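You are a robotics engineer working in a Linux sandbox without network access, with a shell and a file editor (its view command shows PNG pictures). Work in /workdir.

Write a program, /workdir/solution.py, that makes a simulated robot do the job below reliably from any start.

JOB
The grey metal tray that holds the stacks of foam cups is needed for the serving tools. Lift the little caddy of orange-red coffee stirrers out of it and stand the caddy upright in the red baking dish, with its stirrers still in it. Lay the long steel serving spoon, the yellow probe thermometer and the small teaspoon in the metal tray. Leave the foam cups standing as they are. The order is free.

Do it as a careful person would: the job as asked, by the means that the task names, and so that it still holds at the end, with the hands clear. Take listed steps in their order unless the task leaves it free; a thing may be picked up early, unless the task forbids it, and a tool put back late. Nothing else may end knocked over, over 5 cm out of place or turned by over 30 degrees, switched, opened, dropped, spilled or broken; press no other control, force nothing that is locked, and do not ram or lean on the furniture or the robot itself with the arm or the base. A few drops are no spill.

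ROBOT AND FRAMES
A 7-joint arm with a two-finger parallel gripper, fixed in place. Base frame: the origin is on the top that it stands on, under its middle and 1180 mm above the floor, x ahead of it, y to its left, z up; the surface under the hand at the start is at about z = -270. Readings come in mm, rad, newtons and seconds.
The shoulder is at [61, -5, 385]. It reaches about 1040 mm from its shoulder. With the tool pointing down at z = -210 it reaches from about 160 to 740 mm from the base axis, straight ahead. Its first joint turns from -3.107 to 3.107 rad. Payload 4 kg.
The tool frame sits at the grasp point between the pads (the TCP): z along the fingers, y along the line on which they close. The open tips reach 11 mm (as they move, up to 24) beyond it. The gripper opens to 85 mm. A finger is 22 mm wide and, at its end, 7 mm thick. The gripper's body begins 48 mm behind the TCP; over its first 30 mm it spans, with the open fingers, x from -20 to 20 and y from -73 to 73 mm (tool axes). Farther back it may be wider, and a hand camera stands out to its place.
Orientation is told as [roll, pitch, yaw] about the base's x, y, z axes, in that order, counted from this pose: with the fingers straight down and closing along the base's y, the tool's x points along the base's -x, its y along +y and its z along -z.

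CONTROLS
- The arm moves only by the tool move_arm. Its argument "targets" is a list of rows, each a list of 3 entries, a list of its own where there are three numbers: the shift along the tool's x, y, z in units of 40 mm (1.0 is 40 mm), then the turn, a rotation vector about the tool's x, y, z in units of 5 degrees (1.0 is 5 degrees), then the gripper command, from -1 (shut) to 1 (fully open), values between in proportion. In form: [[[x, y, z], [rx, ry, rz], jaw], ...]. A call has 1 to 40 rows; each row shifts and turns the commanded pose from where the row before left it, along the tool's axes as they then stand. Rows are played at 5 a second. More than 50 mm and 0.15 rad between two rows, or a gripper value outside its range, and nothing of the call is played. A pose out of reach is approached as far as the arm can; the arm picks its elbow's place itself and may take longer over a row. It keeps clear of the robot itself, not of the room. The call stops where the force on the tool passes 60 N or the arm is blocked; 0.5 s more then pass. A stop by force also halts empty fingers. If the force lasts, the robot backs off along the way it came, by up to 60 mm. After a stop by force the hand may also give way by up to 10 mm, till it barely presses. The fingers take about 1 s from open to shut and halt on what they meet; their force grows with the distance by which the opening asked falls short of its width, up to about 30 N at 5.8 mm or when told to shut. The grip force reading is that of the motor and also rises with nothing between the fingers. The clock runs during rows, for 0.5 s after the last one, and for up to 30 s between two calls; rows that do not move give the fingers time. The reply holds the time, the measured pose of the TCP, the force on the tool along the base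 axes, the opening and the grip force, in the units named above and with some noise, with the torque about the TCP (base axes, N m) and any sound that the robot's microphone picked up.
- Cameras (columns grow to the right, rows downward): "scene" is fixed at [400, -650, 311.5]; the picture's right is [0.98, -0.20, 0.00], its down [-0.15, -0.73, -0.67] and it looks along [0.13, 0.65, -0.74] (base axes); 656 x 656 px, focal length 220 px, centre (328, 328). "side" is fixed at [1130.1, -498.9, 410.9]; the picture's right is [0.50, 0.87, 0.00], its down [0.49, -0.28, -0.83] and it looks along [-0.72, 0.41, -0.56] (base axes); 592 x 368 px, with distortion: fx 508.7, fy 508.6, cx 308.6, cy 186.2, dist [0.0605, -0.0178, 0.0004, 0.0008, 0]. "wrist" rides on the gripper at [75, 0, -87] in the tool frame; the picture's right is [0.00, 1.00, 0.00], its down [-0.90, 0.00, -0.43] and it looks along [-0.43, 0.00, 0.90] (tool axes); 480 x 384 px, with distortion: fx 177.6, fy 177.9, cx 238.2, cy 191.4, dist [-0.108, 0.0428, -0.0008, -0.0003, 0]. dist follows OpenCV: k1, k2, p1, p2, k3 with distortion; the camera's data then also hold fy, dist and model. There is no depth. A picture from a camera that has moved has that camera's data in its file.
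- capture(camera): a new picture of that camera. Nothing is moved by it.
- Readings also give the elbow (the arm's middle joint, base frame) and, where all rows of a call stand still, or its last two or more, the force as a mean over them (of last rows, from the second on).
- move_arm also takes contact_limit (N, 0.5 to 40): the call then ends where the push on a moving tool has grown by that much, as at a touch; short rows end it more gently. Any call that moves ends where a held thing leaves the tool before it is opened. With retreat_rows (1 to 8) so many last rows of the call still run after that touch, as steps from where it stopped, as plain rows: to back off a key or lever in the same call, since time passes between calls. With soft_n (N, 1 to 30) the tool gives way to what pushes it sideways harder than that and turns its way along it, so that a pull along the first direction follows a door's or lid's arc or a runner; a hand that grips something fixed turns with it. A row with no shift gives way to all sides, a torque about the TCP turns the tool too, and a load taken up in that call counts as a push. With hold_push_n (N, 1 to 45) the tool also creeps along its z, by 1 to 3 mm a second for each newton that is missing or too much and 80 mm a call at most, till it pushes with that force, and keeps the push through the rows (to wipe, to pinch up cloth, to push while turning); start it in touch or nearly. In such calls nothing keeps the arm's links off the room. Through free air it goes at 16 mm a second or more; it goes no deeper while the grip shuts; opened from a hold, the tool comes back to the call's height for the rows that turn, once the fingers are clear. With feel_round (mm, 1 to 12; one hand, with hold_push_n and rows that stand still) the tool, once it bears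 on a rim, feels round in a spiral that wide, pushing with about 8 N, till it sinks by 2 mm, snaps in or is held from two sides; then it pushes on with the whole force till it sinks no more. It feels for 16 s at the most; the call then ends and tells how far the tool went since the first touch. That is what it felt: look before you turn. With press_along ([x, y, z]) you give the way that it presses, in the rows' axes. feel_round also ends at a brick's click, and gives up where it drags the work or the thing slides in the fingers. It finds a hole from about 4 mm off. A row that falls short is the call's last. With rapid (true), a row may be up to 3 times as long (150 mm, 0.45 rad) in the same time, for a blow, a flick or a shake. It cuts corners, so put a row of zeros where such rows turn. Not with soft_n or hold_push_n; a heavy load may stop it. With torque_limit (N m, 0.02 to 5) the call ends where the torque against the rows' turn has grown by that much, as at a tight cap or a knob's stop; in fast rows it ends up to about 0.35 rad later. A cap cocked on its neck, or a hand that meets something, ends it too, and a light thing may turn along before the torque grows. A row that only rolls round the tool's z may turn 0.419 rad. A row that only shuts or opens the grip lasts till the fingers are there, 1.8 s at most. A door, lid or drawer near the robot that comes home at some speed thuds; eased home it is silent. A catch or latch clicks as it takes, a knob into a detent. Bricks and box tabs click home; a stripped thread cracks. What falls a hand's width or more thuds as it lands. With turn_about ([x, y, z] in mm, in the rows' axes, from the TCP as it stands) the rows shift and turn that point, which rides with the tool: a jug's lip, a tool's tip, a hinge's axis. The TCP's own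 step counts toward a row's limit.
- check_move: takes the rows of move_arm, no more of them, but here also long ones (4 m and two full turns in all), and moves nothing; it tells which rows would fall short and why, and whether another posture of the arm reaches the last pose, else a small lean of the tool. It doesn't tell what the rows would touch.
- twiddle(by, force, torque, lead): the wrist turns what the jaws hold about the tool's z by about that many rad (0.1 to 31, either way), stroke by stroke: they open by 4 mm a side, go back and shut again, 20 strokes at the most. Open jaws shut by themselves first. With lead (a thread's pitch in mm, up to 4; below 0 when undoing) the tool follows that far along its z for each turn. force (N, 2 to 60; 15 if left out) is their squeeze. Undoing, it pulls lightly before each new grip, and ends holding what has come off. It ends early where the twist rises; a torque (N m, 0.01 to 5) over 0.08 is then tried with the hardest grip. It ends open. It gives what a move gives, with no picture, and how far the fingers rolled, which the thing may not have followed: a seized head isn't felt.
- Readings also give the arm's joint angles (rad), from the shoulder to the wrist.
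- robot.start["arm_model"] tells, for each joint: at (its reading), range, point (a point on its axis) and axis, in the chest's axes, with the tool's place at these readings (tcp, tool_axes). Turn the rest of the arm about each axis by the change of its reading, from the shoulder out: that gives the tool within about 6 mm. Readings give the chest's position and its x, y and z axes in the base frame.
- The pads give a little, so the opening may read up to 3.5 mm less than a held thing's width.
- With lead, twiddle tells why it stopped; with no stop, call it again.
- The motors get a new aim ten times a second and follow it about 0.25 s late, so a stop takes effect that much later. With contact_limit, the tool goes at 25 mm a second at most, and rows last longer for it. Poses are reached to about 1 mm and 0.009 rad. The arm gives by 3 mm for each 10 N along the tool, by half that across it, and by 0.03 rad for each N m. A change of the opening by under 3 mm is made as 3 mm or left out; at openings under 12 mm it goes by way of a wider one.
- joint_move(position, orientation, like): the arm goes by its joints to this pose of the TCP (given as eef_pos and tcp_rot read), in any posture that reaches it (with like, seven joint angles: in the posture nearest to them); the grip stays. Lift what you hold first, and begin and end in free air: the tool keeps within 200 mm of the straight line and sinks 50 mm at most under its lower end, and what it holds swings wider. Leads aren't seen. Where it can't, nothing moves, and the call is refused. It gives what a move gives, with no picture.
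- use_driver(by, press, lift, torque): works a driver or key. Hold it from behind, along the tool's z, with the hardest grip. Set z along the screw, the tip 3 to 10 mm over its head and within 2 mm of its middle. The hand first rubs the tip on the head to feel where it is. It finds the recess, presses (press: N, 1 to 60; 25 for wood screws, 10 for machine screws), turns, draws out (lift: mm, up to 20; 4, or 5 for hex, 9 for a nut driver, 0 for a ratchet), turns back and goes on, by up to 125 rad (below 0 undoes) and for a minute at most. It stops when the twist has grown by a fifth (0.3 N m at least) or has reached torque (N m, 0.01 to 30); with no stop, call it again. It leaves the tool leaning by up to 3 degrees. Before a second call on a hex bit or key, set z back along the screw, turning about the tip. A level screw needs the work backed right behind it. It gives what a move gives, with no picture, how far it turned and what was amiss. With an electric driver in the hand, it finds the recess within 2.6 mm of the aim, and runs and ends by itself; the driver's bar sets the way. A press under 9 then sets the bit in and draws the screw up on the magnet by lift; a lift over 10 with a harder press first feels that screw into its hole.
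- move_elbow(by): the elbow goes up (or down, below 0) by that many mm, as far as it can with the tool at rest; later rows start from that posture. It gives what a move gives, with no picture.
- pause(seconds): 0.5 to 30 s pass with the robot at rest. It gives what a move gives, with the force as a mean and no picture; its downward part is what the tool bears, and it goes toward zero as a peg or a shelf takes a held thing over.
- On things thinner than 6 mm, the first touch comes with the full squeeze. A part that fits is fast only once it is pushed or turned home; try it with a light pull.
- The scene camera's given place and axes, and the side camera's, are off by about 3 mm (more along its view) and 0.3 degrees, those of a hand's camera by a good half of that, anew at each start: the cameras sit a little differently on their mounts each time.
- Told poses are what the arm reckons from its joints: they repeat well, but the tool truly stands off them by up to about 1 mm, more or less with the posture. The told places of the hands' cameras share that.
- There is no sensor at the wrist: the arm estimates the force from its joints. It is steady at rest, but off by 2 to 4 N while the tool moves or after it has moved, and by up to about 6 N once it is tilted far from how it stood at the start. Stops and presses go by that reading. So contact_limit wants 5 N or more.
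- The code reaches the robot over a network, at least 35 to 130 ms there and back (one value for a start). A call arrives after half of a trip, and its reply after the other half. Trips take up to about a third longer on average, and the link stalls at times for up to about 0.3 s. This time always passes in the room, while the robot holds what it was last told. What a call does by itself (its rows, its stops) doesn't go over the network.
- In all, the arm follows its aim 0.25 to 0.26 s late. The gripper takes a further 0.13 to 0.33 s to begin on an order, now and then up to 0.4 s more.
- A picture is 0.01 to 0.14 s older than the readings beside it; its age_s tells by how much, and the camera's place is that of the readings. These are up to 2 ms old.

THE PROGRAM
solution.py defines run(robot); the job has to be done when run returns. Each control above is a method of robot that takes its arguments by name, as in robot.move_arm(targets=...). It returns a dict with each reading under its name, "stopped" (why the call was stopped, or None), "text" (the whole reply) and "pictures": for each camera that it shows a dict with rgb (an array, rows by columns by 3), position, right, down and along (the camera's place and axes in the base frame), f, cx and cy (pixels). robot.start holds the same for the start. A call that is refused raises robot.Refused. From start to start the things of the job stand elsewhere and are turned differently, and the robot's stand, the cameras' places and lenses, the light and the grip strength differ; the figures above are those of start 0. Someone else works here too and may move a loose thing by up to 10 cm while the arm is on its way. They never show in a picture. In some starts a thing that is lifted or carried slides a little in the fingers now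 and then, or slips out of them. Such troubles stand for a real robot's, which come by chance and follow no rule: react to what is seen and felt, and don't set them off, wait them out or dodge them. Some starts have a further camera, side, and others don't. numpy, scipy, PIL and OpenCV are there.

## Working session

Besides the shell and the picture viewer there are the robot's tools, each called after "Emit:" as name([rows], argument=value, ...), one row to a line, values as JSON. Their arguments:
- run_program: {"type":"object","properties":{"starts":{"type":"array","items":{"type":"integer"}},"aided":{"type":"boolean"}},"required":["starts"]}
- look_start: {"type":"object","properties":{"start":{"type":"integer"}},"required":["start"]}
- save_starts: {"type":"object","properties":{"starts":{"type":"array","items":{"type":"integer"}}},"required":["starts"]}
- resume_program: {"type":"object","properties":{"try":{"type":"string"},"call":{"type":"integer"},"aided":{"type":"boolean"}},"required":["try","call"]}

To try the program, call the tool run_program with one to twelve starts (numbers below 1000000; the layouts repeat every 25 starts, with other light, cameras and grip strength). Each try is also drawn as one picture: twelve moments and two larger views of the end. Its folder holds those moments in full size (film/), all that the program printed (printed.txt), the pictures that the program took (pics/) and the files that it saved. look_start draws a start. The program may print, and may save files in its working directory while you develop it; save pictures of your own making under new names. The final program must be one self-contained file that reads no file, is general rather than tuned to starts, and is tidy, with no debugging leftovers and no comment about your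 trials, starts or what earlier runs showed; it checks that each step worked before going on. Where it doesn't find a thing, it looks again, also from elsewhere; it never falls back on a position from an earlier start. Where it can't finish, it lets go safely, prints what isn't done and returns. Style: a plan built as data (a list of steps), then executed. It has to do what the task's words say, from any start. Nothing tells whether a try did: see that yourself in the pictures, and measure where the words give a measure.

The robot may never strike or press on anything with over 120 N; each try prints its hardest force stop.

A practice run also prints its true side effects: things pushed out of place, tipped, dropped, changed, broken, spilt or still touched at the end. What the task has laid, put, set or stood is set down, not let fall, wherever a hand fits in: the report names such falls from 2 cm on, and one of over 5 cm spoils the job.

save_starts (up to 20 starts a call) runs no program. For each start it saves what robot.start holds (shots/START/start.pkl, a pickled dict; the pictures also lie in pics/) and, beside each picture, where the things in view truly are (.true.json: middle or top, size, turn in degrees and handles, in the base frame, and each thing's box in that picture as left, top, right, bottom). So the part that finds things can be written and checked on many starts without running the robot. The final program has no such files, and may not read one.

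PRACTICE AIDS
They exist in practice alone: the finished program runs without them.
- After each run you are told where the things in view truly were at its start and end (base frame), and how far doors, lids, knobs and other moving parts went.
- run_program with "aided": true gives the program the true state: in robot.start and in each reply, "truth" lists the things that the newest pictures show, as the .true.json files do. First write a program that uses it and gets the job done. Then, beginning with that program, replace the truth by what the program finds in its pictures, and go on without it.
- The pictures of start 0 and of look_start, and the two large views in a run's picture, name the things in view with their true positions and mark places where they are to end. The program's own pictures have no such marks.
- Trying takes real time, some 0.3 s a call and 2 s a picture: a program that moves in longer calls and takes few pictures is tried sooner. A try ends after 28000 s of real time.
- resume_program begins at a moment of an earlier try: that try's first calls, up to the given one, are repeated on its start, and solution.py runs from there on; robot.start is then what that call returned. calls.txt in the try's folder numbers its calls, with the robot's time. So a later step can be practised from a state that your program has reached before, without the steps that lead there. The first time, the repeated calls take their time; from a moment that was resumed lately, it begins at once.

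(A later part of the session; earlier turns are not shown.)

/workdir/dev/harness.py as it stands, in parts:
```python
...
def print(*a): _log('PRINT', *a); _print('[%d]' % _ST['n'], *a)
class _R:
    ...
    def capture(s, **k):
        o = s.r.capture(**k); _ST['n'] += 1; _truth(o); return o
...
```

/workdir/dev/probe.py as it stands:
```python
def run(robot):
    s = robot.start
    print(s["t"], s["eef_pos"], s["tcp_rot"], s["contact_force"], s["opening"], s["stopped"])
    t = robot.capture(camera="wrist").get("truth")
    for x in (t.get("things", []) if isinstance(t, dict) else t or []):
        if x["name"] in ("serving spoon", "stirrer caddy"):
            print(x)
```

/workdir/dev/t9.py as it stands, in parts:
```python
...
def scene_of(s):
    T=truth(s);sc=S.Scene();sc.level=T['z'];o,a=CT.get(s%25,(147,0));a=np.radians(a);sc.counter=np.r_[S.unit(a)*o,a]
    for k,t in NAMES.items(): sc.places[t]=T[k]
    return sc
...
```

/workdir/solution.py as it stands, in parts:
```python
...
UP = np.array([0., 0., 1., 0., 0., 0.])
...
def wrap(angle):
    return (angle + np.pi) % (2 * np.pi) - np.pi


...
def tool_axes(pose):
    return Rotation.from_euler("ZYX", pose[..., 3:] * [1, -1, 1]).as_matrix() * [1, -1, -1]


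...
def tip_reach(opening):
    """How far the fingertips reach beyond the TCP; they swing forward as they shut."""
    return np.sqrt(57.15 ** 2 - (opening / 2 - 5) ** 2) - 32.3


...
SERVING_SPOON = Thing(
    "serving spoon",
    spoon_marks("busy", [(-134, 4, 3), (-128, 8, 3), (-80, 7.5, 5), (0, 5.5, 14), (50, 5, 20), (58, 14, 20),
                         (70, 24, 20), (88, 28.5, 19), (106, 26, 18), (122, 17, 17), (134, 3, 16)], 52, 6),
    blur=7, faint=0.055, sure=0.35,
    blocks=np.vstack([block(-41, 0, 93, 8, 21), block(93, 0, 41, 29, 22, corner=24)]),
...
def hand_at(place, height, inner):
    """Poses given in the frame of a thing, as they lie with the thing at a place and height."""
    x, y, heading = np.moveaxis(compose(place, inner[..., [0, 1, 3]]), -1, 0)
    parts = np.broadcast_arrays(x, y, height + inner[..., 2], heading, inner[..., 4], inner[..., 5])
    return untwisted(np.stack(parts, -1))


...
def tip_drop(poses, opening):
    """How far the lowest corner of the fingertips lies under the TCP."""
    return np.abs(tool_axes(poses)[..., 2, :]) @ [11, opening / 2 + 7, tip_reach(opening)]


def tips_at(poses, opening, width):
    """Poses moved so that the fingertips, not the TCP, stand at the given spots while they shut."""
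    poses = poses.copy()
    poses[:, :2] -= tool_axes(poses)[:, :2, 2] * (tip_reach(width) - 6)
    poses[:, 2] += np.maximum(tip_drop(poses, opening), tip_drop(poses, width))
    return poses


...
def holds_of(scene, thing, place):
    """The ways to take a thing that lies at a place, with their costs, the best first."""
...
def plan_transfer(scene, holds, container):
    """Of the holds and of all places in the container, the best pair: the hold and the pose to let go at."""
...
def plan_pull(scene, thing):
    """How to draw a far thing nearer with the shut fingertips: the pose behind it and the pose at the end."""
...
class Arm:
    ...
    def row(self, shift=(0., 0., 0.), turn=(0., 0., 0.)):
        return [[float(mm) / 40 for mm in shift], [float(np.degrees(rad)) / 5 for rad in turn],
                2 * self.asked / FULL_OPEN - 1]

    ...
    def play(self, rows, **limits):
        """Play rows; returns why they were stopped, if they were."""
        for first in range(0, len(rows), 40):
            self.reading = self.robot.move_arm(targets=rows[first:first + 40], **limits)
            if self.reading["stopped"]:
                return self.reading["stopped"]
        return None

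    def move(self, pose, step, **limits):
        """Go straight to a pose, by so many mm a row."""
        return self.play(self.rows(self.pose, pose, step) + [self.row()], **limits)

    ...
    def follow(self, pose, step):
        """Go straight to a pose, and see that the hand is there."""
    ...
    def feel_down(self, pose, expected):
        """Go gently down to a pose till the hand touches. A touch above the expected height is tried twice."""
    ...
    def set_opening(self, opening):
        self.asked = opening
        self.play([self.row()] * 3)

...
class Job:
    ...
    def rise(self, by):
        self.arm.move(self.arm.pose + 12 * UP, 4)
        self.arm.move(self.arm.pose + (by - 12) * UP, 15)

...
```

View /tmp/m.png

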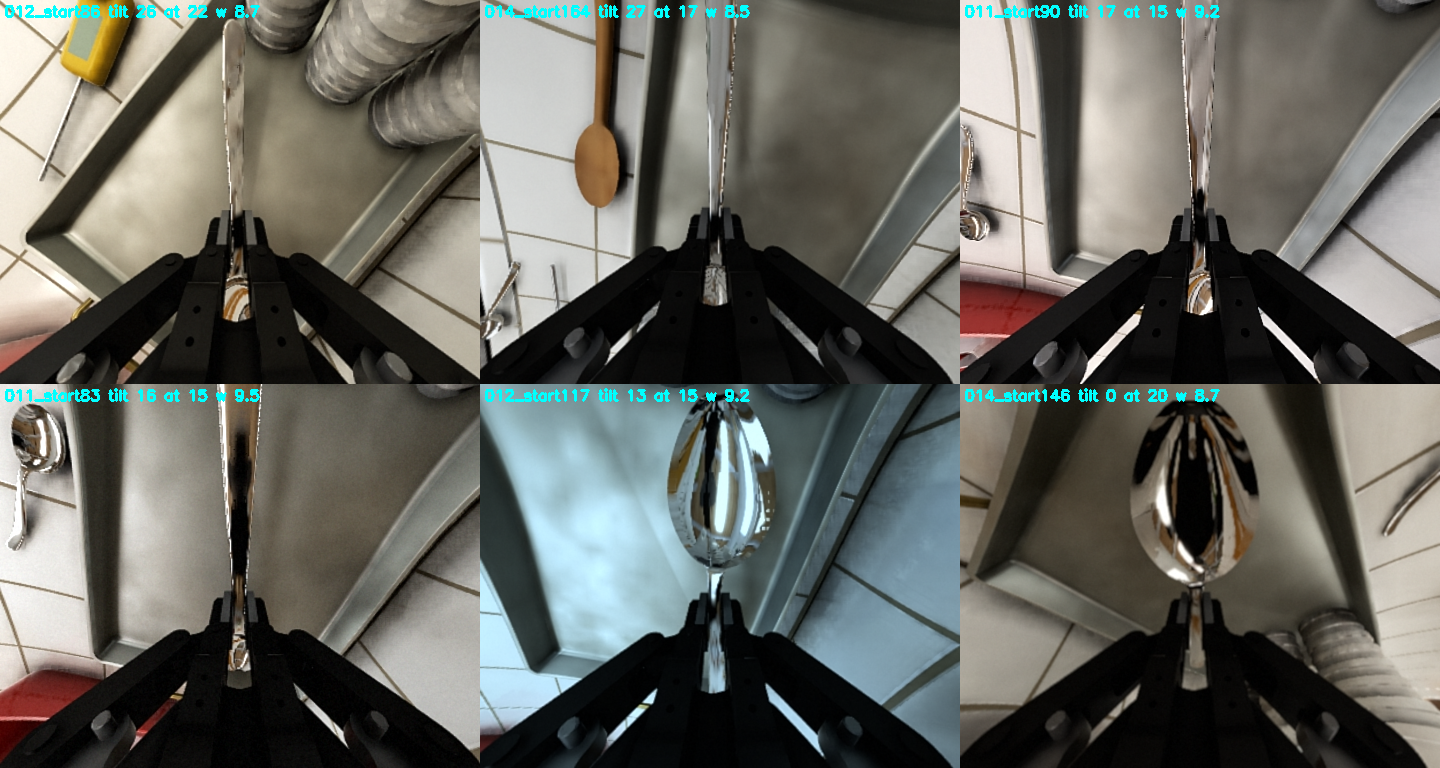

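```bash
cd /workdir; cp dev/probe.py solution.py
```

```text
(no output)
```

Emit:
resume_program(try="023_start866", call=87, aided=true)

```text
start 866: the program ran to its end; ended at 155 s after 1 calls; force stops 0; side effects: serving spoon is still touched; picture: runs/025_start866/film.png
truly, at the start (base frame, mm): stirrer caddy middle [546.0, 6.0, -243.0], turned 45.0 degrees; dish top [368.0, 269.0, -265.0], turned 45.0 degrees; serving spoon middle [261.0, 433.0, -259.0], turned 71.0 degrees; galvanised cup tray top [525.0, -69.0, -267.0], turned 45.0 degrees; probe thermometer middle [741.0, 146.0, -260.0], turned -102.0 degrees; teaspoon middle [544.0, 175.0, -263.0], turned -41.0 degrees; baking dish middle [368.0, 269.0, -241.0], turned 45.0 degrees
truly, at the end (base frame, mm): stirrer caddy middle [366.0, 269.0, -242.0], turned 61.0 degrees; dish top [368.0, 269.0, -265.0], turned 45.0 degrees; serving spoon middle [259.0, 432.0, -167.0], turned 71.0 degrees; galvanised cup tray top [525.0, -69.0, -267.0], turned 45.0 degrees; probe thermometer middle [741.0, 146.0, -260.0], turned -102.0 degrees; teaspoon middle [544.0, 175.0, -263.0], turned -41.0 degrees; coffee stirrer middle [385.0, 286.0, -227.0], turned 61.0 degrees; coffee stirrer middle [379.0, 275.0, -227.0], turned 61.0 degrees; coffee stirrer middle [373.0, 265.0, -227.0], turned 61.0 degrees; baking dish middle [368.0, 269.0, -241.0], turned 45.0 degrees; coffee stirrer middle [367.0, 254.0, -227.0], turned 61.0 degrees; coffee stirrer middle [361.0, 244.0, -227.0], turned 61.0 degrees; tea towel drawer middle [345.0, 398.0, -438.0], slid to 0.0 (shut 0.0, open 400.0)
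truly, parts that move: probe thermometer on button slides from 0 (shut) to 4 (open) mm: -0 at the start, -0 to -0 on the way, -0 at the end; tea towel drawer slides from 0 (shut) to 400 (open) mm: 0 at the start, 0 to 0 on the way, 0 at the end
154.7 [265.0, 450.8, -145.1] [0.002, -0.002, -1.899] [1.0, -2.0, -3.6] 9.2 None
{'name': 'stirrer caddy', 'centre': [366.0, 269.0, -242.0], 'size': [70.0, 36.0, 45.0], 'yaw': 61.0, 'tilt': 0, 'foot_top_z': [-265.0, -220.0]}
{'name': 'serving spoon', 'centre': [259.0, 432.0, -167.0], 'size': [268.0, 57.0, 21.0], 'yaw': 71.0, 'tilt': 19, 'foot_top_z': [-221.0, -113.0], 'handles': [[247.0, 398.0, -155.0]]}
```

Emit:
resume_program(try="023_start866", call=88, aided=true)

```text
start 866: the program ran to its end; ended at 156 s after 1 calls; force stops 0; side effects: serving spoon is still touched; picture: runs/026_start866/film.png
truly, at the start (base frame, mm): stirrer caddy middle [546.0, 6.0, -243.0], turned 45.0 degrees; dish top [368.0, 269.0, -265.0], turned 45.0 degrees; serving spoon middle [261.0, 433.0, -259.0], turned 71.0 degrees; galvanised cup tray top [525.0, -69.0, -267.0], turned 45.0 degrees; probe thermometer middle [741.0, 146.0, -260.0], turned -102.0 degrees; teaspoon middle [544.0, 175.0, -263.0], turned -41.0 degrees; baking dish middle [368.0, 269.0, -241.0], turned 45.0 degrees
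truly, at the end (base frame, mm): stirrer caddy middle [366.0, 269.0, -242.0], turned 61.0 degrees; dish top [368.0, 269.0, -265.0], turned 45.0 degrees; serving spoon middle [289.0, 327.0, -167.0], turned 50.0 degrees; galvanised cup tray top [525.0, -69.0, -267.0], turned 45.0 degrees; probe thermometer middle [741.0, 146.0, -260.0], turned -102.0 degrees; teaspoon middle [544.0, 175.0, -263.0], turned -41.0 degrees; coffee stirrer middle [385.0, 286.0, -227.0], turned 61.0 degrees; coffee stirrer middle [379.0, 275.0, -227.0], turned 61.0 degrees; coffee stirrer middle [373.0, 265.0, -227.0], turned 61.0 degrees; coffee stirrer middle [367.0, 254.0, -227.0], turned 61.0 degrees; coffee stirrer middle [361.0, 244.0, -227.0], turned 61.0 degrees; baking dish middle [368.0, 269.0, -241.0], turned 45.0 degrees; tea towel drawer middle [345.0, 398.0, -438.0], slid to 0.0 (shut 0.0, open 400.0)
truly, parts that move: tea towel drawer slides from 0 (shut) to 400 (open) mm: 0 at the start, 0 to 0 on the way, 0 at the end
156.1 [301.9, 343.1, -144.9] [0.003, -0.005, -2.26] [-0.1, -0.2, -3.2] 9.2 None
{'name': 'stirrer caddy', 'centre': [366.0, 269.0, -242.0], 'size': [70.0, 36.0, 45.0], 'yaw': 61.0, 'tilt': 0, 'foot_top_z': [-265.0, -220.0]}
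{'name': 'serving spoon', 'centre': [289.0, 327.0, -167.0], 'size': [268.0, 57.0, 21.0], 'yaw': 50.0, 'tilt': 19, 'foot_top_z': [-221.0, -112.0], 'handles': [[267.0, 300.0, -155.0]]}
```

Emit:
resume_program(try="023_start866", call=89, aided=true)

```text
start 866: the program ran to its end; ended at 158 s after 1 calls; force stops 0; side effects: stirrer was pushed out of place; stirrer was pushed out of place; serving spoon is still touched; picture: runs/027_start866/film.png
truly, at the start (base frame, mm): stirrer caddy middle [546.0, 6.0, -243.0], turned 45.0 degrees; dish top [368.0, 269.0, -265.0], turned 45.0 degrees; serving spoon middle [261.0, 433.0, -259.0], turned 71.0 degrees; galvanised cup tray top [525.0, -69.0, -267.0], turned 45.0 degrees; probe thermometer middle [741.0, 146.0, -260.0], turned -102.0 degrees; teaspoon middle [544.0, 175.0, -263.0], turned -41.0 degrees; baking dish middle [368.0, 269.0, -241.0], turned 45.0 degrees
truly, at the end (base frame, mm): stirrer caddy middle [366.0, 269.0, -242.0], turned 60.0 degrees; dish top [368.0, 269.0, -265.0], turned 45.0 degrees; serving spoon middle [320.0, 224.0, -167.0], turned 30.0 degrees; galvanised cup tray top [525.0, -69.0, -267.0], turned 45.0 degrees; probe thermometer middle [741.0, 146.0, -260.0], turned -102.0 degrees; teaspoon middle [544.0, 175.0, -263.0], turned -41.0 degrees; coffee stirrer middle [361.0, 248.0, -229.0], turned 42.0 degrees; coffee stirrer middle [383.0, 267.0, -218.0], turned 34.0 degrees; coffee stirrer middle [367.0, 257.0, -229.0], turned 43.0 degrees; baking dish middle [368.0, 269.0, -241.0], turned 45.0 degrees; coffee stirrer middle [429.0, 266.0, -264.0], turned 99.0 degrees; tea towel drawer middle [345.0, 398.0, -438.0], slid to 0.0 (shut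 0.0, open 400.0); galvanised cup tray middle [525.0, -69.0, -245.0], turned 45.0 degrees; probe thermometer on button middle [723.0, 57.0, -242.0], slid to -0.0 (shut 0.0, open 4.0)
truly, parts that move: tea towel drawer slides from 0 (shut) to 400 (open) mm: 0 at the start, 0 to 0 on the way, 0 at the end; probe thermometer on button slides from 0 (shut) to 4 (open) mm: -0 at the start, -0 to -0 on the way, -0 at the end
158.2 [339.8, 235.8, -144.7] [0.003, 0.002, -2.625] [0.3, -0.2, -2.5] 9.2 None
{'name': 'stirrer caddy', 'centre': [366.0, 269.0, -242.0], 'size': [70.0, 36.0, 45.0], 'yaw': 60.0, 'tilt': 0, 'foot_top_z': [-265.0, -220.0]}
{'name': 'serving spoon', 'centre': [320.0, 224.0, -167.0], 'size': [268.0, 57.0, 21.0], 'yaw': 30.0, 'tilt': 19, 'foot_top_z': [-222.0, -111.0], 'handles': [[289.0, 206.0, -155.0]]}
```

Emit:
resume_program(try="023_start866", call=98, aided=true)

```text
start 866: the program ran to its end; ended at 169 s after 1 calls; force stops 0; side effects: serving spoon is still touched; serving spoon was let fall 4 cm into its place; picture: runs/028_start866/film.png
truly, at the start (base frame, mm): stirrer caddy middle [546.0, 6.0, -243.0], turned 45.0 degrees; dish top [368.0, 269.0, -265.0], turned 45.0 degrees; serving spoon middle [261.0, 433.0, -259.0], turned 71.0 degrees; galvanised cup tray top [525.0, -69.0, -267.0], turned 45.0 degrees; probe thermometer middle [741.0, 146.0, -260.0], turned -102.0 degrees; teaspoon middle [544.0, 175.0, -263.0], turned -41.0 degrees; baking dish middle [368.0, 269.0, -241.0], turned 45.0 degrees
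truly, at the end (base frame, mm): stirrer caddy middle [378.0, 262.0, -242.0], turned 39.0 degrees; dish top [368.0, 269.0, -265.0], turned 45.0 degrees; serving spoon middle [424.0, -66.0, -255.0], turned -31.0 degrees; galvanised cup tray top [525.0, -69.0, -267.0], turned 45.0 degrees; probe thermometer middle [741.0, 146.0, -260.0], turned -102.0 degrees; teaspoon middle [544.0, 175.0, -263.0], turned -41.0 degrees; galvanised cup tray middle [525.0, -69.0, -245.0], turned 45.0 degrees; foam cup middle [568.0, -231.0, -221.0], turned 45.0 degrees; foam cup middle [568.0, -231.0, -205.0], turned 45.0 degrees; foam cup middle [621.0, -164.0, -221.0], turned 45.0 degrees; foam cup middle [621.0, -164.0, -205.0], turned 45.0 degrees; foam cup middle [568.0, -231.0, -188.0], turned 45.0 degrees; foam cup middle [621.0, -164.0, -188.0], turned 45.0 degrees; foam cup middle [568.0, -231.0, -172.0], turned 45.0 degrees; foam cup middle [621.0, -164.0, -172.0], turned 45.0 degrees; foam cup middle [568.0, -231.0, -155.0], turned 45.0 degrees
168.6 [451.7, -88.5, -221.1] [-0.002, -0.002, 2.569] [-0.3, -1.4, 1.5] 0.0 stopped in row 3: the force on the tool changed by as much as was asked; the commanded pose now lies on the row's line, as far along as the tool got
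{'name': 'stirrer caddy', 'centre': [378.0, 262.0, -242.0], 'size': [70.0, 36.0, 45.0], 'yaw': 39.0, 'tilt': 0, 'foot_top_z': [-265.0, -220.0]}
{'name': 'serving spoon', 'centre': [424.0, -66.0, -255.0], 'size': [268.0, 57.0, 21.0], 'yaw': -31.0, 'tilt': 14, 'foot_top_z': [-273.0, -236.0], 'handles': [[391.0, -47.0, -255.0]]}
```

```bash
cd /workdir; cp final_v2.py solution.py; echo restored
```

```text
restored
```

```bash
cd /workdir; cmp solution.py final_v2.py && echo intact; cat > dev/pivot.py <<'E'


def run(robot):
    job = Job(robot); arm, sc = job.arm, job.scene
    def truth(name):
        t = robot.capture(camera="wrist").get("truth")
        for x in (t.get("things", []) if isinstance(t, dict) else t or []):
            if x["name"] == name: return x
    def state(x):
        c, h = np.array(x["centre"]), np.array(x["handles"][0])
        return "tilt %d dz(handle) %.0f span %.0f" % (x["tilt"], h[2] - c[2], np.diff(x["foot_top_z"])[0])
    sc.level = __LEVEL__
    grip = SERVING_SPOON.grips[0]
    for at in __ATS__:
        x = truth("serving spoon")
        place = np.r_[x["centre"][:2], np.radians(x["yaw"])]
        flip = np.pi * (abs(wrap(arm.pose[3] - place[2])) > 1.6)
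        inner = tips_at(np.array([[at, 0, grip.tips, flip, 0, 0.]]), grip.opening, grip.width)[0]
        pose = hand_at(place, sc.level, inner)
        arm.set_opening(grip.opening)
        arm.follow(pose + 40 * UP, 15)
        touch = pose - (pose[2] - sc.level - tip_drop(pose, grip.opening)) * UP
        arm.feel_down(touch - 20 * UP, touch[2] + 3)
        pose[2] += arm.pose[2] - touch[2]
        arm.move(pose, 4); arm.set_opening(0)
        line = "at %d rest[%s] shut[%s] w %.1f f %.0f" % (at, state(x), state(truth("serving spoon")), arm.opening, arm.reading["grip_force"])
        arm.move(pose + 40 * UP, 8); line += " lift[%s]" % state(truth("serving spoon"))
        arm.move(pose + 90 * UP, 25); arm.play([arm.row()] * 15); line += " high[%s] w %.1f" % (state(truth("serving spoon")), arm.opening)
        arm.move(pose + 45 * UP, 15); arm.feel_down(pose - 16 * UP, pose[2] + 5)
        line += " down dz %.0f w %.1f [%s]" % (arm.pose[2] - pose[2], arm.opening, state(truth("serving spoon")))
        arm.set_opening(25); job.rise(45); print(line)
E
(cat final_v2.py; sed 's/__LEVEL__/-270./; s/__ATS__/(18, 5, 10, 15, 20, 25, 30, 35, 18)/' dev/pivot.py) > solution.py
```

```text
intact
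```

Emit:
resume_program(try="023_start866", call=81, aided=true)

```text
start 866: the program ran to its end; ended at 365 s after 164 calls; force stops 0; side effects: none; picture: runs/029_start866/film.png
truly, at the start (base frame, mm): stirrer caddy middle [546.0, 6.0, -243.0], turned 45.0 degrees; dish top [368.0, 269.0, -265.0], turned 45.0 degrees; serving spoon middle [261.0, 433.0, -259.0], turned 71.0 degrees; galvanised cup tray top [525.0, -69.0, -267.0], turned 45.0 degrees; probe thermometer middle [741.0, 146.0, -260.0], turned -102.0 degrees; teaspoon middle [544.0, 175.0, -263.0], turned -41.0 degrees; baking dish middle [368.0, 269.0, -241.0], turned 45.0 degrees
truly, at the end (base frame, mm): stirrer caddy middle [366.0, 269.0, -242.0], turned 61.0 degrees; dish top [368.0, 269.0, -265.0], turned 45.0 degrees; serving spoon middle [251.0, 410.0, -259.0], turned 70.0 degrees; galvanised cup tray top [525.0, -69.0, -267.0], turned 45.0 degrees; probe thermometer middle [741.0, 146.0, -260.0], turned -102.0 degrees; teaspoon middle [544.0, 175.0, -263.0], turned -41.0 degrees; coffee stirrer middle [385.0, 286.0, -227.0], turned 61.0 degrees; coffee stirrer middle [379.0, 275.0, -227.0], turned 61.0 degrees; baking dish middle [368.0, 269.0, -241.0], turned 45.0 degrees; coffee stirrer middle [373.0, 265.0, -227.0], turned 61.0 degrees; coffee stirrer middle [367.0, 254.0, -227.0], turned 61.0 degrees; coffee stirrer middle [361.0, 244.0, -227.0], turned 61.0 degrees; tea towel drawer middle [345.0, 398.0, -438.0], slid to 0.0 (shut 0.0, open 400.0)
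truly, parts that move: probe thermometer on button slides from 0 (shut) to 4 (open) mm: -0 at the start, -0 to -0 on the way, -0 at the end; tea towel drawer slides from 0 (shut) to 400 (open) mm: 0 at the start, 0 to 0 on the way, 0 at the end
at 18 rest[tilt 0 dz(handle) -1 span 22] shut[tilt 3 dz(handle) -1 span 24] w 9.2 f 36 lift[tilt 18 dz(handle) 11 span 105] high[tilt 18 dz(handle) 11 span 105] w 9.2 down dz 20 w 0.0 [tilt 3 dz(handle) -1 span 24]
at 5 rest[tilt 0 dz(handle) -1 span 22] shut[tilt 0 dz(handle) -1 span 22] w 10.4 f 36 lift[tilt 4 dz(handle) 2 span 38] high[tilt 4 dz(handle) 2 span 39] w 10.4 down dz -1 w 10.4 [tilt 2 dz(handle) -1 span 23]
at 10 rest[tilt 3 dz(handle) -1 span 24] shut[tilt 3 dz(handle) -1 span 24] w 9.6 f 36 lift[tilt 3 dz(handle) 0 span 27] high[tilt 3 dz(handle) 0 span 26] w 9.6 down dz -0 w 9.6 [tilt 2 dz(handle) -1 span 24]
at 15 rest[tilt 3 dz(handle) -1 span 24] shut[tilt 1 dz(handle) -1 span 22] w 9.2 f 36 lift[tilt 1 dz(handle) -1 span 22] high[tilt 1 dz(handle) 0 span 23] w 9.2 down dz -0 w 9.2 [tilt 2 dz(handle) -1 span 24]
at 20 rest[tilt 3 dz(handle) -1 span 24] shut[tilt 3 dz(handle) -1 span 25] w 8.8 f 36 lift[tilt 3 dz(handle) 0 span 24] high[tilt 3 dz(handle) -1 span 25] w 8.8 down dz -0 w 8.8 [tilt 3 dz(handle) -1 span 24]
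at 25 rest[tilt 3 dz(handle) -1 span 24] shut[tilt 1 dz(handle) -1 span 23] w 8.4 f 36 lift[tilt 1 dz(handle) 0 span 23] high[tilt 1 dz(handle) 0 span 23] w 8.4 down dz -0 w 8.4 [tilt 1 dz(handle) -1 span 23]
at 30 rest[tilt 0 dz(handle) -1 span 22] shut[tilt 1 dz(handle) -1 span 22] w 8.8 f 36 lift[tilt 0 dz(handle) -1 span 22] high[tilt 0 dz(handle) -1 span 22] w 0.0 down dz 20 w 0.0 [tilt 0 dz(handle) -1 span 22]
at 35 rest[tilt 14 dz(handle) 0 span 37] shut[tilt 8 dz(handle) 0 span 30] w 9.2 f 35 lift[tilt 8 dz(handle) 0 span 34] high[tilt 8 dz(handle) 0 span 33] w 9.2 down dz -1 w 9.2 [tilt 14 dz(handle) 0 span 37]
at 18 rest[tilt 14 dz(handle) 0 span 37] shut[tilt 9 dz(handle) 0 span 32] w 9.2 f 36 lift[tilt 9 dz(handle) -1 span 32] high[tilt 9 dz(handle) 0 span 31] w 9.2 down dz -0 w 9.2 [tilt 9 dz(handle) 0 span 32]
```

```bash
cd /workdir; cp final_v2.py solution.py; echo restored
```

```text
restored
```

```bash
cd /workdir; (cat final_v2.py; sed 's/__LEVEL__/-270./; s/__ATS__/(26, 0, -10, 42, 47)/' dev/pivot.py) > solution.py
```

```text
(no output)
```

Emit:
resume_program(try="023_start866", call=81, aided=true)

```text
start 866: the program ran to its end; ended at 266 s after 90 calls; force stops 0; side effects: none; picture: runs/030_start866/film.png
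truly, at the start (base frame, mm): stirrer caddy middle [546.0, 6.0, -243.0], turned 45.0 degrees; dish top [368.0, 269.0, -265.0], turned 45.0 degrees; serving spoon middle [261.0, 433.0, -259.0], turned 71.0 degrees; galvanised cup tray top [525.0, -69.0, -267.0], turned 45.0 degrees; probe thermometer middle [741.0, 146.0, -260.0], turned -102.0 degrees; teaspoon middle [544.0, 175.0, -263.0], turned -41.0 degrees; baking dish middle [368.0, 269.0, -241.0], turned 45.0 degrees
truly, at the end (base frame, mm): stirrer caddy middle [366.0, 269.0, -242.0], turned 61.0 degrees; dish top [368.0, 269.0, -265.0], turned 45.0 degrees; serving spoon middle [265.0, 440.0, -259.0], turned 70.0 degrees; galvanised cup tray top [525.0, -69.0, -267.0], turned 45.0 degrees; probe thermometer middle [741.0, 146.0, -260.0], turned -102.0 degrees; teaspoon middle [544.0, 175.0, -263.0], turned -41.0 degrees; coffee stirrer middle [385.0, 286.0, -227.0], turned 61.0 degrees; coffee stirrer middle [379.0, 275.0, -227.0], turned 61.0 degrees; baking dish middle [368.0, 269.0, -241.0], turned 45.0 degrees; coffee stirrer middle [373.0, 265.0, -227.0], turned 61.0 degrees; coffee stirrer middle [367.0, 254.0, -227.0], turned 61.0 degrees; coffee stirrer middle [361.0, 244.0, -227.0], turned 61.0 degrees; tea towel drawer middle [345.0, 398.0, -438.0], slid to 0.0 (shut 0.0, open 400.0)
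truly, parts that move: tea towel drawer slides from 0 (shut) to 400 (open) mm: 0 at the start, 0 to 0 on the way, 0 at the end; serving spoon drawer slides from 0 (shut) to 400 (open) mm: 0 at the start, 0 to 0 on the way, 0 at the end
at 26 rest[tilt 0 dz(handle) -1 span 22] shut[tilt 1 dz(handle) -1 span 23] w 8.4 f 36 lift[tilt 1 dz(handle) 0 span 23] high[tilt 1 dz(handle) 0 span 25] w 8.4 down dz -1 w 8.4 [tilt 1 dz(handle) -1 span 23]
at 0 rest[tilt 0 dz(handle) -1 span 22] shut[tilt 0 dz(handle) -1 span 22] w 10.8 f 36 lift[tilt 0 dz(handle) 0 span 22] high[tilt 0 dz(handle) 0 span 22] w 10.8 down dz -0 w 10.8 [tilt 1 dz(handle) -1 span 22]
at -10 rest[tilt 0 dz(handle) -1 span 22] shut[tilt 1 dz(handle) -1 span 23] w 11.6 f 36 lift[tilt 1 dz(handle) 0 span 26] high[tilt 1 dz(handle) 0 span 25] w 11.6 down dz -0 w 11.6 [tilt 1 dz(handle) -1 span 23]
at 42 rest[tilt 0 dz(handle) -1 span 22] shut[tilt 0 dz(handle) -1 span 22] w 10.0 f 36 lift[tilt 1 dz(handle) 0 span 24] high[tilt 1 dz(handle) 0 span 24] w 10.0 down dz -1 w 10.0 [tilt 0 dz(handle) -1 span 22]
at 47 rest[tilt 3 dz(handle) -1 span 24] shut[tilt 3 dz(handle) -1 span 24] w 10.0 f 36 lift[tilt 3 dz(handle) 0 span 26] high[tilt 2 dz(handle) -1 span 26] w 10.0 down dz -0 w 10.0 [tilt 1 dz(handle) -1 span 22]
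```

```bash
cd /workdir; (cat final_v2.py; sed 's/__LEVEL__/-270./; s/__ATS__/(34,)/' dev/pivot.py) > solution.py
```

```text
(no output)
```

Emit:
resume_program(try="023_start866", call=81, aided=true)

```text
start 866: the program ran to its end; ended at 167 s after 18 calls; force stops 0; side effects: none; picture: runs/031_start866/film.png
truly, at the start (base frame, mm): stirrer caddy middle [546.0, 6.0, -243.0], turned 45.0 degrees; dish top [368.0, 269.0, -265.0], turned 45.0 degrees; serving spoon middle [261.0, 433.0, -259.0], turned 71.0 degrees; galvanised cup tray top [525.0, -69.0, -267.0], turned 45.0 degrees; probe thermometer middle [741.0, 146.0, -260.0], turned -102.0 degrees; teaspoon middle [544.0, 175.0, -263.0], turned -41.0 degrees; baking dish middle [368.0, 269.0, -241.0], turned 45.0 degrees
truly, at the end (base frame, mm): stirrer caddy middle [366.0, 269.0, -242.0], turned 61.0 degrees; dish top [368.0, 269.0, -265.0], turned 45.0 degrees; serving spoon middle [261.0, 434.0, -259.0], turned 71.0 degrees; galvanised cup tray top [525.0, -69.0, -267.0], turned 45.0 degrees; probe thermometer middle [741.0, 146.0, -260.0], turned -102.0 degrees; teaspoon middle [544.0, 175.0, -263.0], turned -41.0 degrees; coffee stirrer middle [385.0, 286.0, -227.0], turned 61.0 degrees; coffee stirrer middle [379.0, 275.0, -227.0], turned 61.0 degrees; baking dish middle [368.0, 269.0, -241.0], turned 45.0 degrees; coffee stirrer middle [373.0, 265.0, -227.0], turned 61.0 degrees; coffee stirrer middle [367.0, 254.0, -227.0], turned 61.0 degrees; coffee stirrer middle [361.0, 244.0, -227.0], turned 61.0 degrees; tea towel drawer middle [345.0, 398.0, -438.0], slid to 0.0 (shut 0.0, open 400.0)
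truly, parts that move: tea towel drawer slides from 0 (shut) to 400 (open) mm: 0 at the start, 0 to 0 on the way, 0 at the end; serving spoon drawer slides from 0 (shut) to 400 (open) mm: 0 at the start, 0 to 0 on the way, 0 at the end
at 34 rest[tilt 0 dz(handle) -1 span 22] shut[tilt 2 dz(handle) -1 span 24] w 9.2 f 36 lift[tilt 2 dz(handle) 0 span 23] high[tilt 2 dz(handle) 0 span 24] w 9.2 down dz -1 w 9.2 [tilt 2 dz(handle) -1 span 24]
```

```bash
cd /workdir; cp final_v2.py solution.py; echo restored
```

```text
restored
```

```bash
cd /workdir; (cat final_v2.py; sed 's/__LEVEL__/-270./; s/__ATS__/(2,)/' dev/pivot.py) > solution.py
```

```text
(no output)
```

Emit:
resume_program(try="023_start866", call=81, aided=true)

```text
start 866: the program ran to its end; ended at 167 s after 18 calls; force stops 0; side effects: none; picture: runs/032_start866/film.png
truly, at the start (base frame, mm): stirrer caddy middle [546.0, 6.0, -243.0], turned 45.0 degrees; dish top [368.0, 269.0, -265.0], turned 45.0 degrees; serving spoon middle [261.0, 433.0, -259.0], turned 71.0 degrees; galvanised cup tray top [525.0, -69.0, -267.0], turned 45.0 degrees; probe thermometer middle [741.0, 146.0, -260.0], turned -102.0 degrees; teaspoon middle [544.0, 175.0, -263.0], turned -41.0 degrees; baking dish middle [368.0, 269.0, -241.0], turned 45.0 degrees
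truly, at the end (base frame, mm): stirrer caddy middle [366.0, 269.0, -242.0], turned 61.0 degrees; dish top [368.0, 269.0, -265.0], turned 45.0 degrees; serving spoon middle [261.0, 433.0, -259.0], turned 71.0 degrees; galvanised cup tray top [525.0, -69.0, -267.0], turned 45.0 degrees; probe thermometer middle [741.0, 146.0, -260.0], turned -102.0 degrees; teaspoon middle [544.0, 175.0, -263.0], turned -41.0 degrees; coffee stirrer middle [385.0, 286.0, -227.0], turned 61.0 degrees; coffee stirrer middle [379.0, 275.0, -227.0], turned 61.0 degrees; baking dish middle [368.0, 269.0, -241.0], turned 45.0 degrees; coffee stirrer middle [373.0, 265.0, -227.0], turned 61.0 degrees; coffee stirrer middle [367.0, 254.0, -227.0], turned 61.0 degrees; coffee stirrer middle [361.0, 244.0, -227.0], turned 61.0 degrees; tea towel drawer middle [345.0, 398.0, -438.0], slid to 0.0 (shut 0.0, open 400.0)
truly, parts that move: tea towel drawer slides from 0 (shut) to 400 (open) mm: 0 at the start, 0 to 0 on the way, 0 at the end
at 2 rest[tilt 0 dz(handle) -1 span 22] shut[tilt 0 dz(handle) -1 span 22] w 10.4 f 36 lift[tilt 0 dz(handle) 0 span 22] high[tilt 1 dz(handle) 0 span 24] w 10.4 down dz -1 w 10.4 [tilt 1 dz(handle) -1 span 22]
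```

```bash
cd /workdir; (cat final_v2.py; sed 's/__LEVEL__/-270./; s/__ATS__/(22.5,)/' dev/pivot.py) > solution.py
```

```text
(no output)
```

Emit:
resume_program(try="023_start866", call=81, aided=true)

```text
start 866: the program ran to its end; ended at 167 s after 18 calls; force stops 0; side effects: none; picture: runs/033_start866/film.png
truly, at the start (base frame, mm): stirrer caddy middle [546.0, 6.0, -243.0], turned 45.0 degrees; dish top [368.0, 269.0, -265.0], turned 45.0 degrees; serving spoon middle [261.0, 433.0, -259.0], turned 71.0 degrees; galvanised cup tray top [525.0, -69.0, -267.0], turned 45.0 degrees; probe thermometer middle [741.0, 146.0, -260.0], turned -102.0 degrees; teaspoon middle [544.0, 175.0, -263.0], turned -41.0 degrees; baking dish middle [368.0, 269.0, -241.0], turned 45.0 degrees
truly, at the end (base frame, mm): stirrer caddy middle [366.0, 269.0, -242.0], turned 61.0 degrees; dish top [368.0, 269.0, -265.0], turned 45.0 degrees; serving spoon middle [261.0, 434.0, -259.0], turned 71.0 degrees; galvanised cup tray top [525.0, -69.0, -267.0], turned 45.0 degrees; probe thermometer middle [741.0, 146.0, -260.0], turned -102.0 degrees; teaspoon middle [544.0, 175.0, -263.0], turned -41.0 degrees; coffee stirrer middle [385.0, 286.0, -227.0], turned 61.0 degrees; coffee stirrer middle [379.0, 275.0, -227.0], turned 61.0 degrees; baking dish middle [368.0, 269.0, -241.0], turned 45.0 degrees; coffee stirrer middle [373.0, 265.0, -227.0], turned 61.0 degrees; coffee stirrer middle [367.0, 254.0, -227.0], turned 61.0 degrees; coffee stirrer middle [361.0, 244.0, -227.0], turned 61.0 degrees; tea towel drawer middle [345.0, 398.0, -438.0], slid to 0.0 (shut 0.0, open 400.0)
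truly, parts that move: tea towel drawer slides from 0 (shut) to 400 (open) mm: 0 at the start, 0 to 0 on the way, 0 at the end
at 22 rest[tilt 0 dz(handle) -1 span 22] shut[tilt 2 dz(handle) -1 span 23] w 8.8 f 36 lift[tilt 1 dz(handle) -1 span 23] high[tilt 1 dz(handle) 0 span 25] w 8.8 down dz -0 w 8.8 [tilt 1 dz(handle) -1 span 23]
```

```bash
cd /workdir; cp final_v2.py solution.py; echo restored; cd dev; python3 - <<'E'
from t9 import *
# which grips the planner picks on each layout
for s in range(25):
    sc=scene_of(s);line=f'{s:2d}'
    for th,co in ((S.CADDY,S.DISH),(S.SERVING_SPOON,S.TRAY),(S.THERMOMETER,S.TRAY),(S.TEASPOON,S.TRAY)):
      for k in range(5):
        P=S.plan_transfer(sc,S.holds_of(sc,th,sc.places[th]),co)
        if P: break
        sc.places[th]=S.plan_pull(sc,th)[2]
      hold,pose=P
      tip=hold.inner[:3]+S.tool_axes(hold.inner)[:,2]*(S.tip_reach(hold.grip.width)-6)
      if th is not S.CADDY: line+=' | at %.0f lean %.1f flip %d'%(tip[0],hold.inner[4],abs(hold.inner[3])>2)
      sc.places[th]=hold.place(pose)
    print(line,flush=True)
E
```

```text
restored
 0 | at 15 lean -0.1 flip 0 | at 48 lean -0.1 flip 1 | at 0 lean -0.1 flip 0
 1 | at -10 lean 0.1 flip 0 | at 30 lean 0.2 flip 0 | at 0 lean 0.1 flip 0
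 2 | at 15 lean -0.0 flip 0 | at 48 lean -0.0 flip 1 | at 0 lean -0.0 flip 1
 3 | at 15 lean -0.0 flip 0 | at 48 lean 0.3 flip 1 | at 0 lean -0.1 flip 0
 4 | at 15 lean -0.2 flip 0 | at 48 lean 0.6 flip 0 | at 0 lean 0.1 flip 1
 5 | at 15 lean -0.0 flip 0 | at 48 lean -0.1 flip 1 | at 0 lean 0.2 flip 1
 6 | at 15 lean -0.0 flip 0 | at 48 lean -0.1 flip 1 | at 0 lean -0.0 flip 0
 7 | at 15 lean -0.0 flip 1 | at 48 lean 0.3 flip 0 | at 0 lean 0.1 flip 1
 8 | at 15 lean -0.0 flip 1 | at 48 lean 0.3 flip 0 | at 0 lean -0.1 flip 0
 9 | at 15 lean -0.0 flip 1 | at 48 lean -0.1 flip 1 | at 0 lean 0.2 flip 0
10 | at 15 lean 0.2 flip 1 | at 48 lean 0.4 flip 0 | at 0 lean 0.1 flip 0
11 | at 15 lean -0.1 flip 0 | at 48 lean 0.2 flip 0 | at 0 lean 0.1 flip 1
12 | at 15 lean -0.1 flip 1 | at 48 lean 0.2 flip 0 | at 0 lean -0.0 flip 1
13 | at 15 lean -0.0 flip 0 | at 48 lean 0.1 flip 0 | at 0 lean 0.2 flip 1
14 | at 15 lean 0.1 flip 1 | at 48 lean -0.0 flip 1 | at 0 lean 0.1 flip 1
15 | at 15 lean -0.0 flip 1 | at 48 lean -0.1 flip 1 | at 0 lean -0.1 flip 1
16 | at 15 lean -0.0 flip 0 | at 48 lean 0.1 flip 1 | at 0 lean -0.1 flip 0
17 | at 15 lean -0.1 flip 0 | at 48 lean -0.0 flip 1 | at 0 lean 0.1 flip 0
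18 | at 15 lean -0.1 flip 0 | at 48 lean 0.3 flip 0 | at 0 lean -0.0 flip 1
19 | at 15 lean -0.0 flip 0 | at 48 lean -0.1 flip 1 | at 0 lean -0.0 flip 0
20 | at 15 lean -0.0 flip 0 | at 48 lean 0.2 flip 1 | at 0 lean -0.0 flip 0
21 | at 15 lean -0.3 flip 0 | at 48 lean 0.1 flip 1 | at 0 lean 0.5 flip 1
22 | at 15 lean -0.0 flip 1 | at 48 lean 0.1 flip 0 | at 0 lean -0.1 flip 1
23 | at 15 lean -0.0 flip 0 | at 48 lean 0.1 flip 0 | at 0 lean 0.1 flip 1
24 | at 15 lean -0.1 flip 0 | at 48 lean -0.0 flip 1 | at 0 lean -0.0 flip 1
```

```bash
cd /workdir; cat > dev/pivot2.py <<'E'


def run(robot):
    job = Job(robot); arm, sc = job.arm, job.scene
    def truth(name):
        t = robot.capture(camera="wrist").get("truth")
        for x in (t.get("things", []) if isinstance(t, dict) else t or []):
            if x["name"] == name: return x
    sc.level = -270.
    grip = SERVING_SPOON.grips[0]
    out = []
    for at in __ATS__:
        x = truth("serving spoon")
        place = np.r_[x["centre"][:2], np.radians(x["yaw"])]
        flip = np.pi * (abs(wrap(arm.pose[3] - place[2])) > 1.6)
        inner = tips_at(np.array([[at, 0, grip.tips, flip, 0, 0.]]), grip.opening, grip.width)[0]
        pose = hand_at(place, sc.level, inner)
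        arm.set_opening(grip.opening)
        arm.follow(pose + 40 * UP, 15)
        touch = pose - (pose[2] - sc.level - tip_drop(pose, grip.opening)) * UP
        arm.feel_down(touch - 20 * UP, touch[2] + 3)
        pose[2] += arm.pose[2] - touch[2]
        arm.move(pose, 4); arm.set_opening(0); w = arm.opening
        arm.move(pose + 40 * UP, 8); arm.move(pose + 60 * UP, 20); y = truth("serving spoon"); w2 = arm.opening
        arm.feel_down(pose - 16 * UP, pose[2] + 5)
        out.append("%g:r%d w%.1f/%.1f/%.1f t%d s%d" % (at, x["tilt"], w, w2, arm.opening, y["tilt"], np.diff(y["foot_top_z"])[0]))
        arm.set_opening(25); job.rise(45)
    print(" | ".join(out))
E
(cat final_v2.py; sed 's/__ATS__/list(range(11, 36)) + [16.5, 17.5, 18.5, 19.5, 17, 18, 19, 24.5, 25.5, 26.5, 27.5, 28.5]/' dev/pivot2.py) > solution.py
```

```text
(no output)
```

Emit:
resume_program(try="023_start866", call=81, aided=true)

```text
start 866: the program ran to its end; ended at 890 s after 492 calls; force stops 0; side effects: none; picture: runs/034_start866/film.png
truly, at the start (base frame, mm): stirrer caddy middle [546.0, 6.0, -243.0], turned 45.0 degrees; dish top [368.0, 269.0, -265.0], turned 45.0 degrees; serving spoon middle [261.0, 433.0, -259.0], turned 71.0 degrees; galvanised cup tray top [525.0, -69.0, -267.0], turned 45.0 degrees; probe thermometer middle [741.0, 146.0, -260.0], turned -102.0 degrees; teaspoon middle [544.0, 175.0, -263.0], turned -41.0 degrees; baking dish middle [368.0, 269.0, -241.0], turned 45.0 degrees
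truly, at the end (base frame, mm): stirrer caddy middle [366.0, 269.0, -242.0], turned 61.0 degrees; dish top [368.0, 269.0, -265.0], turned 45.0 degrees; serving spoon middle [226.0, 393.0, -259.0], turned 62.0 degrees; galvanised cup tray top [525.0, -69.0, -267.0], turned 45.0 degrees; probe thermometer middle [741.0, 146.0, -260.0], turned -102.0 degrees; teaspoon middle [544.0, 175.0, -263.0], turned -41.0 degrees; coffee stirrer middle [385.0, 286.0, -227.0], turned 61.0 degrees; coffee stirrer middle [379.0, 275.0, -227.0], turned 61.0 degrees; baking dish middle [368.0, 269.0, -241.0], turned 45.0 degrees; coffee stirrer middle [373.0, 265.0, -227.0], turned 61.0 degrees; coffee stirrer middle [367.0, 254.0, -227.0], turned 61.0 degrees; coffee stirrer middle [361.0, 244.0, -227.0], turned 61.0 degrees; tea towel drawer middle [345.0, 398.0, -438.0], slid to 0.0 (shut 0.0, open 400.0)
truly, parts that move: tea towel drawer slides from 0 (shut) to 400 (open) mm: 0 at the start, 0 to 0 on the way, 0 at the end; serving spoon drawer slides from 0 (shut) to 400 (open) mm: 0 at the start, 0 to 0 on the way, 0 at the end
11:r0 w9.6/9.6/9.6 t1 s23 | 12:r0 w9.6/9.6/9.6 t0 s22 | 13:r0 w9.6/9.6/9.6 t0 s23 | 14:r0 w9.6/9.6/9.6 t1 s23 | 15:r0 w9.6/9.6/9.6 t0 s22 | 16:r0 w9.2/9.2/9.2 t0 s22 | 17:r0 w9.2/0.0/0.0 t14 s37 | 18:r14 w9.2/9.2/9.2 t8 s32 | 19:r14 w9.2/9.2/9.2 t16 s95 | 20:r3 w9.2/9.2/9.2 t2 s24 | 21:r3 w8.8/8.8/8.8 t3 s24 | 22:r3 w8.8/0.0/0.0 t0 s22 | 23:r3 w8.8/8.8/8.8 t1 s25 | 24:r0 w8.8/8.8/8.8 t3 s37 | 25:r0 w8.4/8.4/8.4 t0 s23 | 26:r0 w8.8/0.0/0.0 t17 s39 | 27:r17 w8.8/8.8/8.8 t11 s34 | 28:r17 w8.8/8.8/8.8 t12 s35 | 29:r17 w8.8/8.8/8.8 t11 s34 | 30:r17 w8.8/8.8/8.8 t10 s32 | 31:r17 w9.2/9.2/9.2 t11 s32 | 32:r17 w9.2/0.0/0.0 t14 s37 | 33:r14 w9.2/9.2/9.2 t9 s30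 | 34:r14 w9.2/9.2/9.2 t6 s29 | 35:r3 w9.2/9.2/9.2 t3 s27 | 16.5:r0 w9.2/9.2/9.2 t5 s43 | 17.5:r3 w9.2/9.2/9.2 t1 s24 | 18.5:r0 w9.2/9.2/9.2 t3 s25 | 19.5:r3 w8.8/8.8/8.8 t4 s27 | 17:r3 w9.2/9.2/9.2 t2 s24 | 18:r3 w9.2/9.2/9.2 t5 s28 | 19:r0 w8.8/0.0/0.0 t17 s39 | 24.5:r17 w8.4/8.4/8.4 t12 s35 | 25.5:r17 w8.4/8.4/8.4 t12 s38 | 26.5:r17 w8.8/8.8/8.8 t11 s34 | 27.5:r17 w8.8/9.2/9.2 t7 s57 | 28.5:r0 w8.8/8.8/8.8 t1 s24
```

```bash
cd /workdir; cp final_v2.py solution.py; echo restored
```

```text
restored
```

```bash
cd /workdir && cmp solution.py final_v2.py && cmp solution.py dev/sol.py && wc -l solution.py && ls && ls dev && cat dev/ends.py && cat dev/endcheck.py
```

```text
1453 solution.py
dev
dev_bak1
dev_bak2
dev_bak3
final_v1.py
final_v2.py
pics
runs
shots
solution.py
start0
summ.py
a_geom.py
b_things.py
base.py
build.sh
c_vision.py
cam.py
d_plan.py
data.py
dip.py
dip2.py
drop.py
e1.py
e2.py
e3.py
e4.py
e_robot.py
ed.py
endcheck.py
ends.py
ev.py
explore1.py
explore2.py
explore3.py
f_job.py
harness.py
hist.py
mk.sh
mont.py
objview.py
p0.py
pivot.py
pivot2.py
prep.py
probe.py
q.py
slide.py
slips.py
sol.py
st.py
t1.py
t10.py
t11.py
t12.py
t13.py
t14.py
t2.py
t3.py
t4.py
t5.py
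t6.py
t7.py
t8.py
t9.py
v1.py
v2.py
v3.py
v4.py
v5.py
v6.py
viz.py
x1.py
x2.py
x3.py
import cv2,glob,sys,os,numpy as np
t=[]
for d in sorted(glob.glob('/workdir/runs/%s_*'%sys.argv[1])):
    fs=sorted(glob.glob(d+'/pics/*wrist.png'),key=lambda f:int(os.path.basename(f).split('_')[0]))
    im=cv2.imread(fs[-1]); cv2.putText(im,d.split('_')[-1],(4,20),0,.7,(255,255,0),2); t.append(im)
while len(t)%4: t.append(t[0]*0)
cv2.imwrite('/tmp/m.png',np.vstack([np.hstack(t[i:i+4]) for i in range(0,len(t),4)]))
import sys,numpy as np
sys.path.insert(0,'/workdir/dev')
import sol as S
def check(name,dish,caddy,tray,sp,th,te):
    f=lambda p:np.array([p[0],p[1],np.radians(p[3])])
    out=[name]
    for T,p,C,c in ((S.CADDY,caddy,S.DISH,dish),(S.SERVING_SPOON,sp,S.TRAY,tray),(S.THERMOMETER,th,S.TRAY,tray),(S.TEASPOON,te,S.TRAY,tray)):
        b=S.placed(f(p),T.balls); r=np.abs(S.relative(f(c),b[:,:2]))+b[:,3:]
        inner=np.array((123,198) if C is S.TRAY else (111,71))
        out.append('%s: room to wall %d, middle %d over floor'%(T.name.split()[-1],(inner-r).min(),p[2]-c[2]))
    print(' | '.join(out))
```

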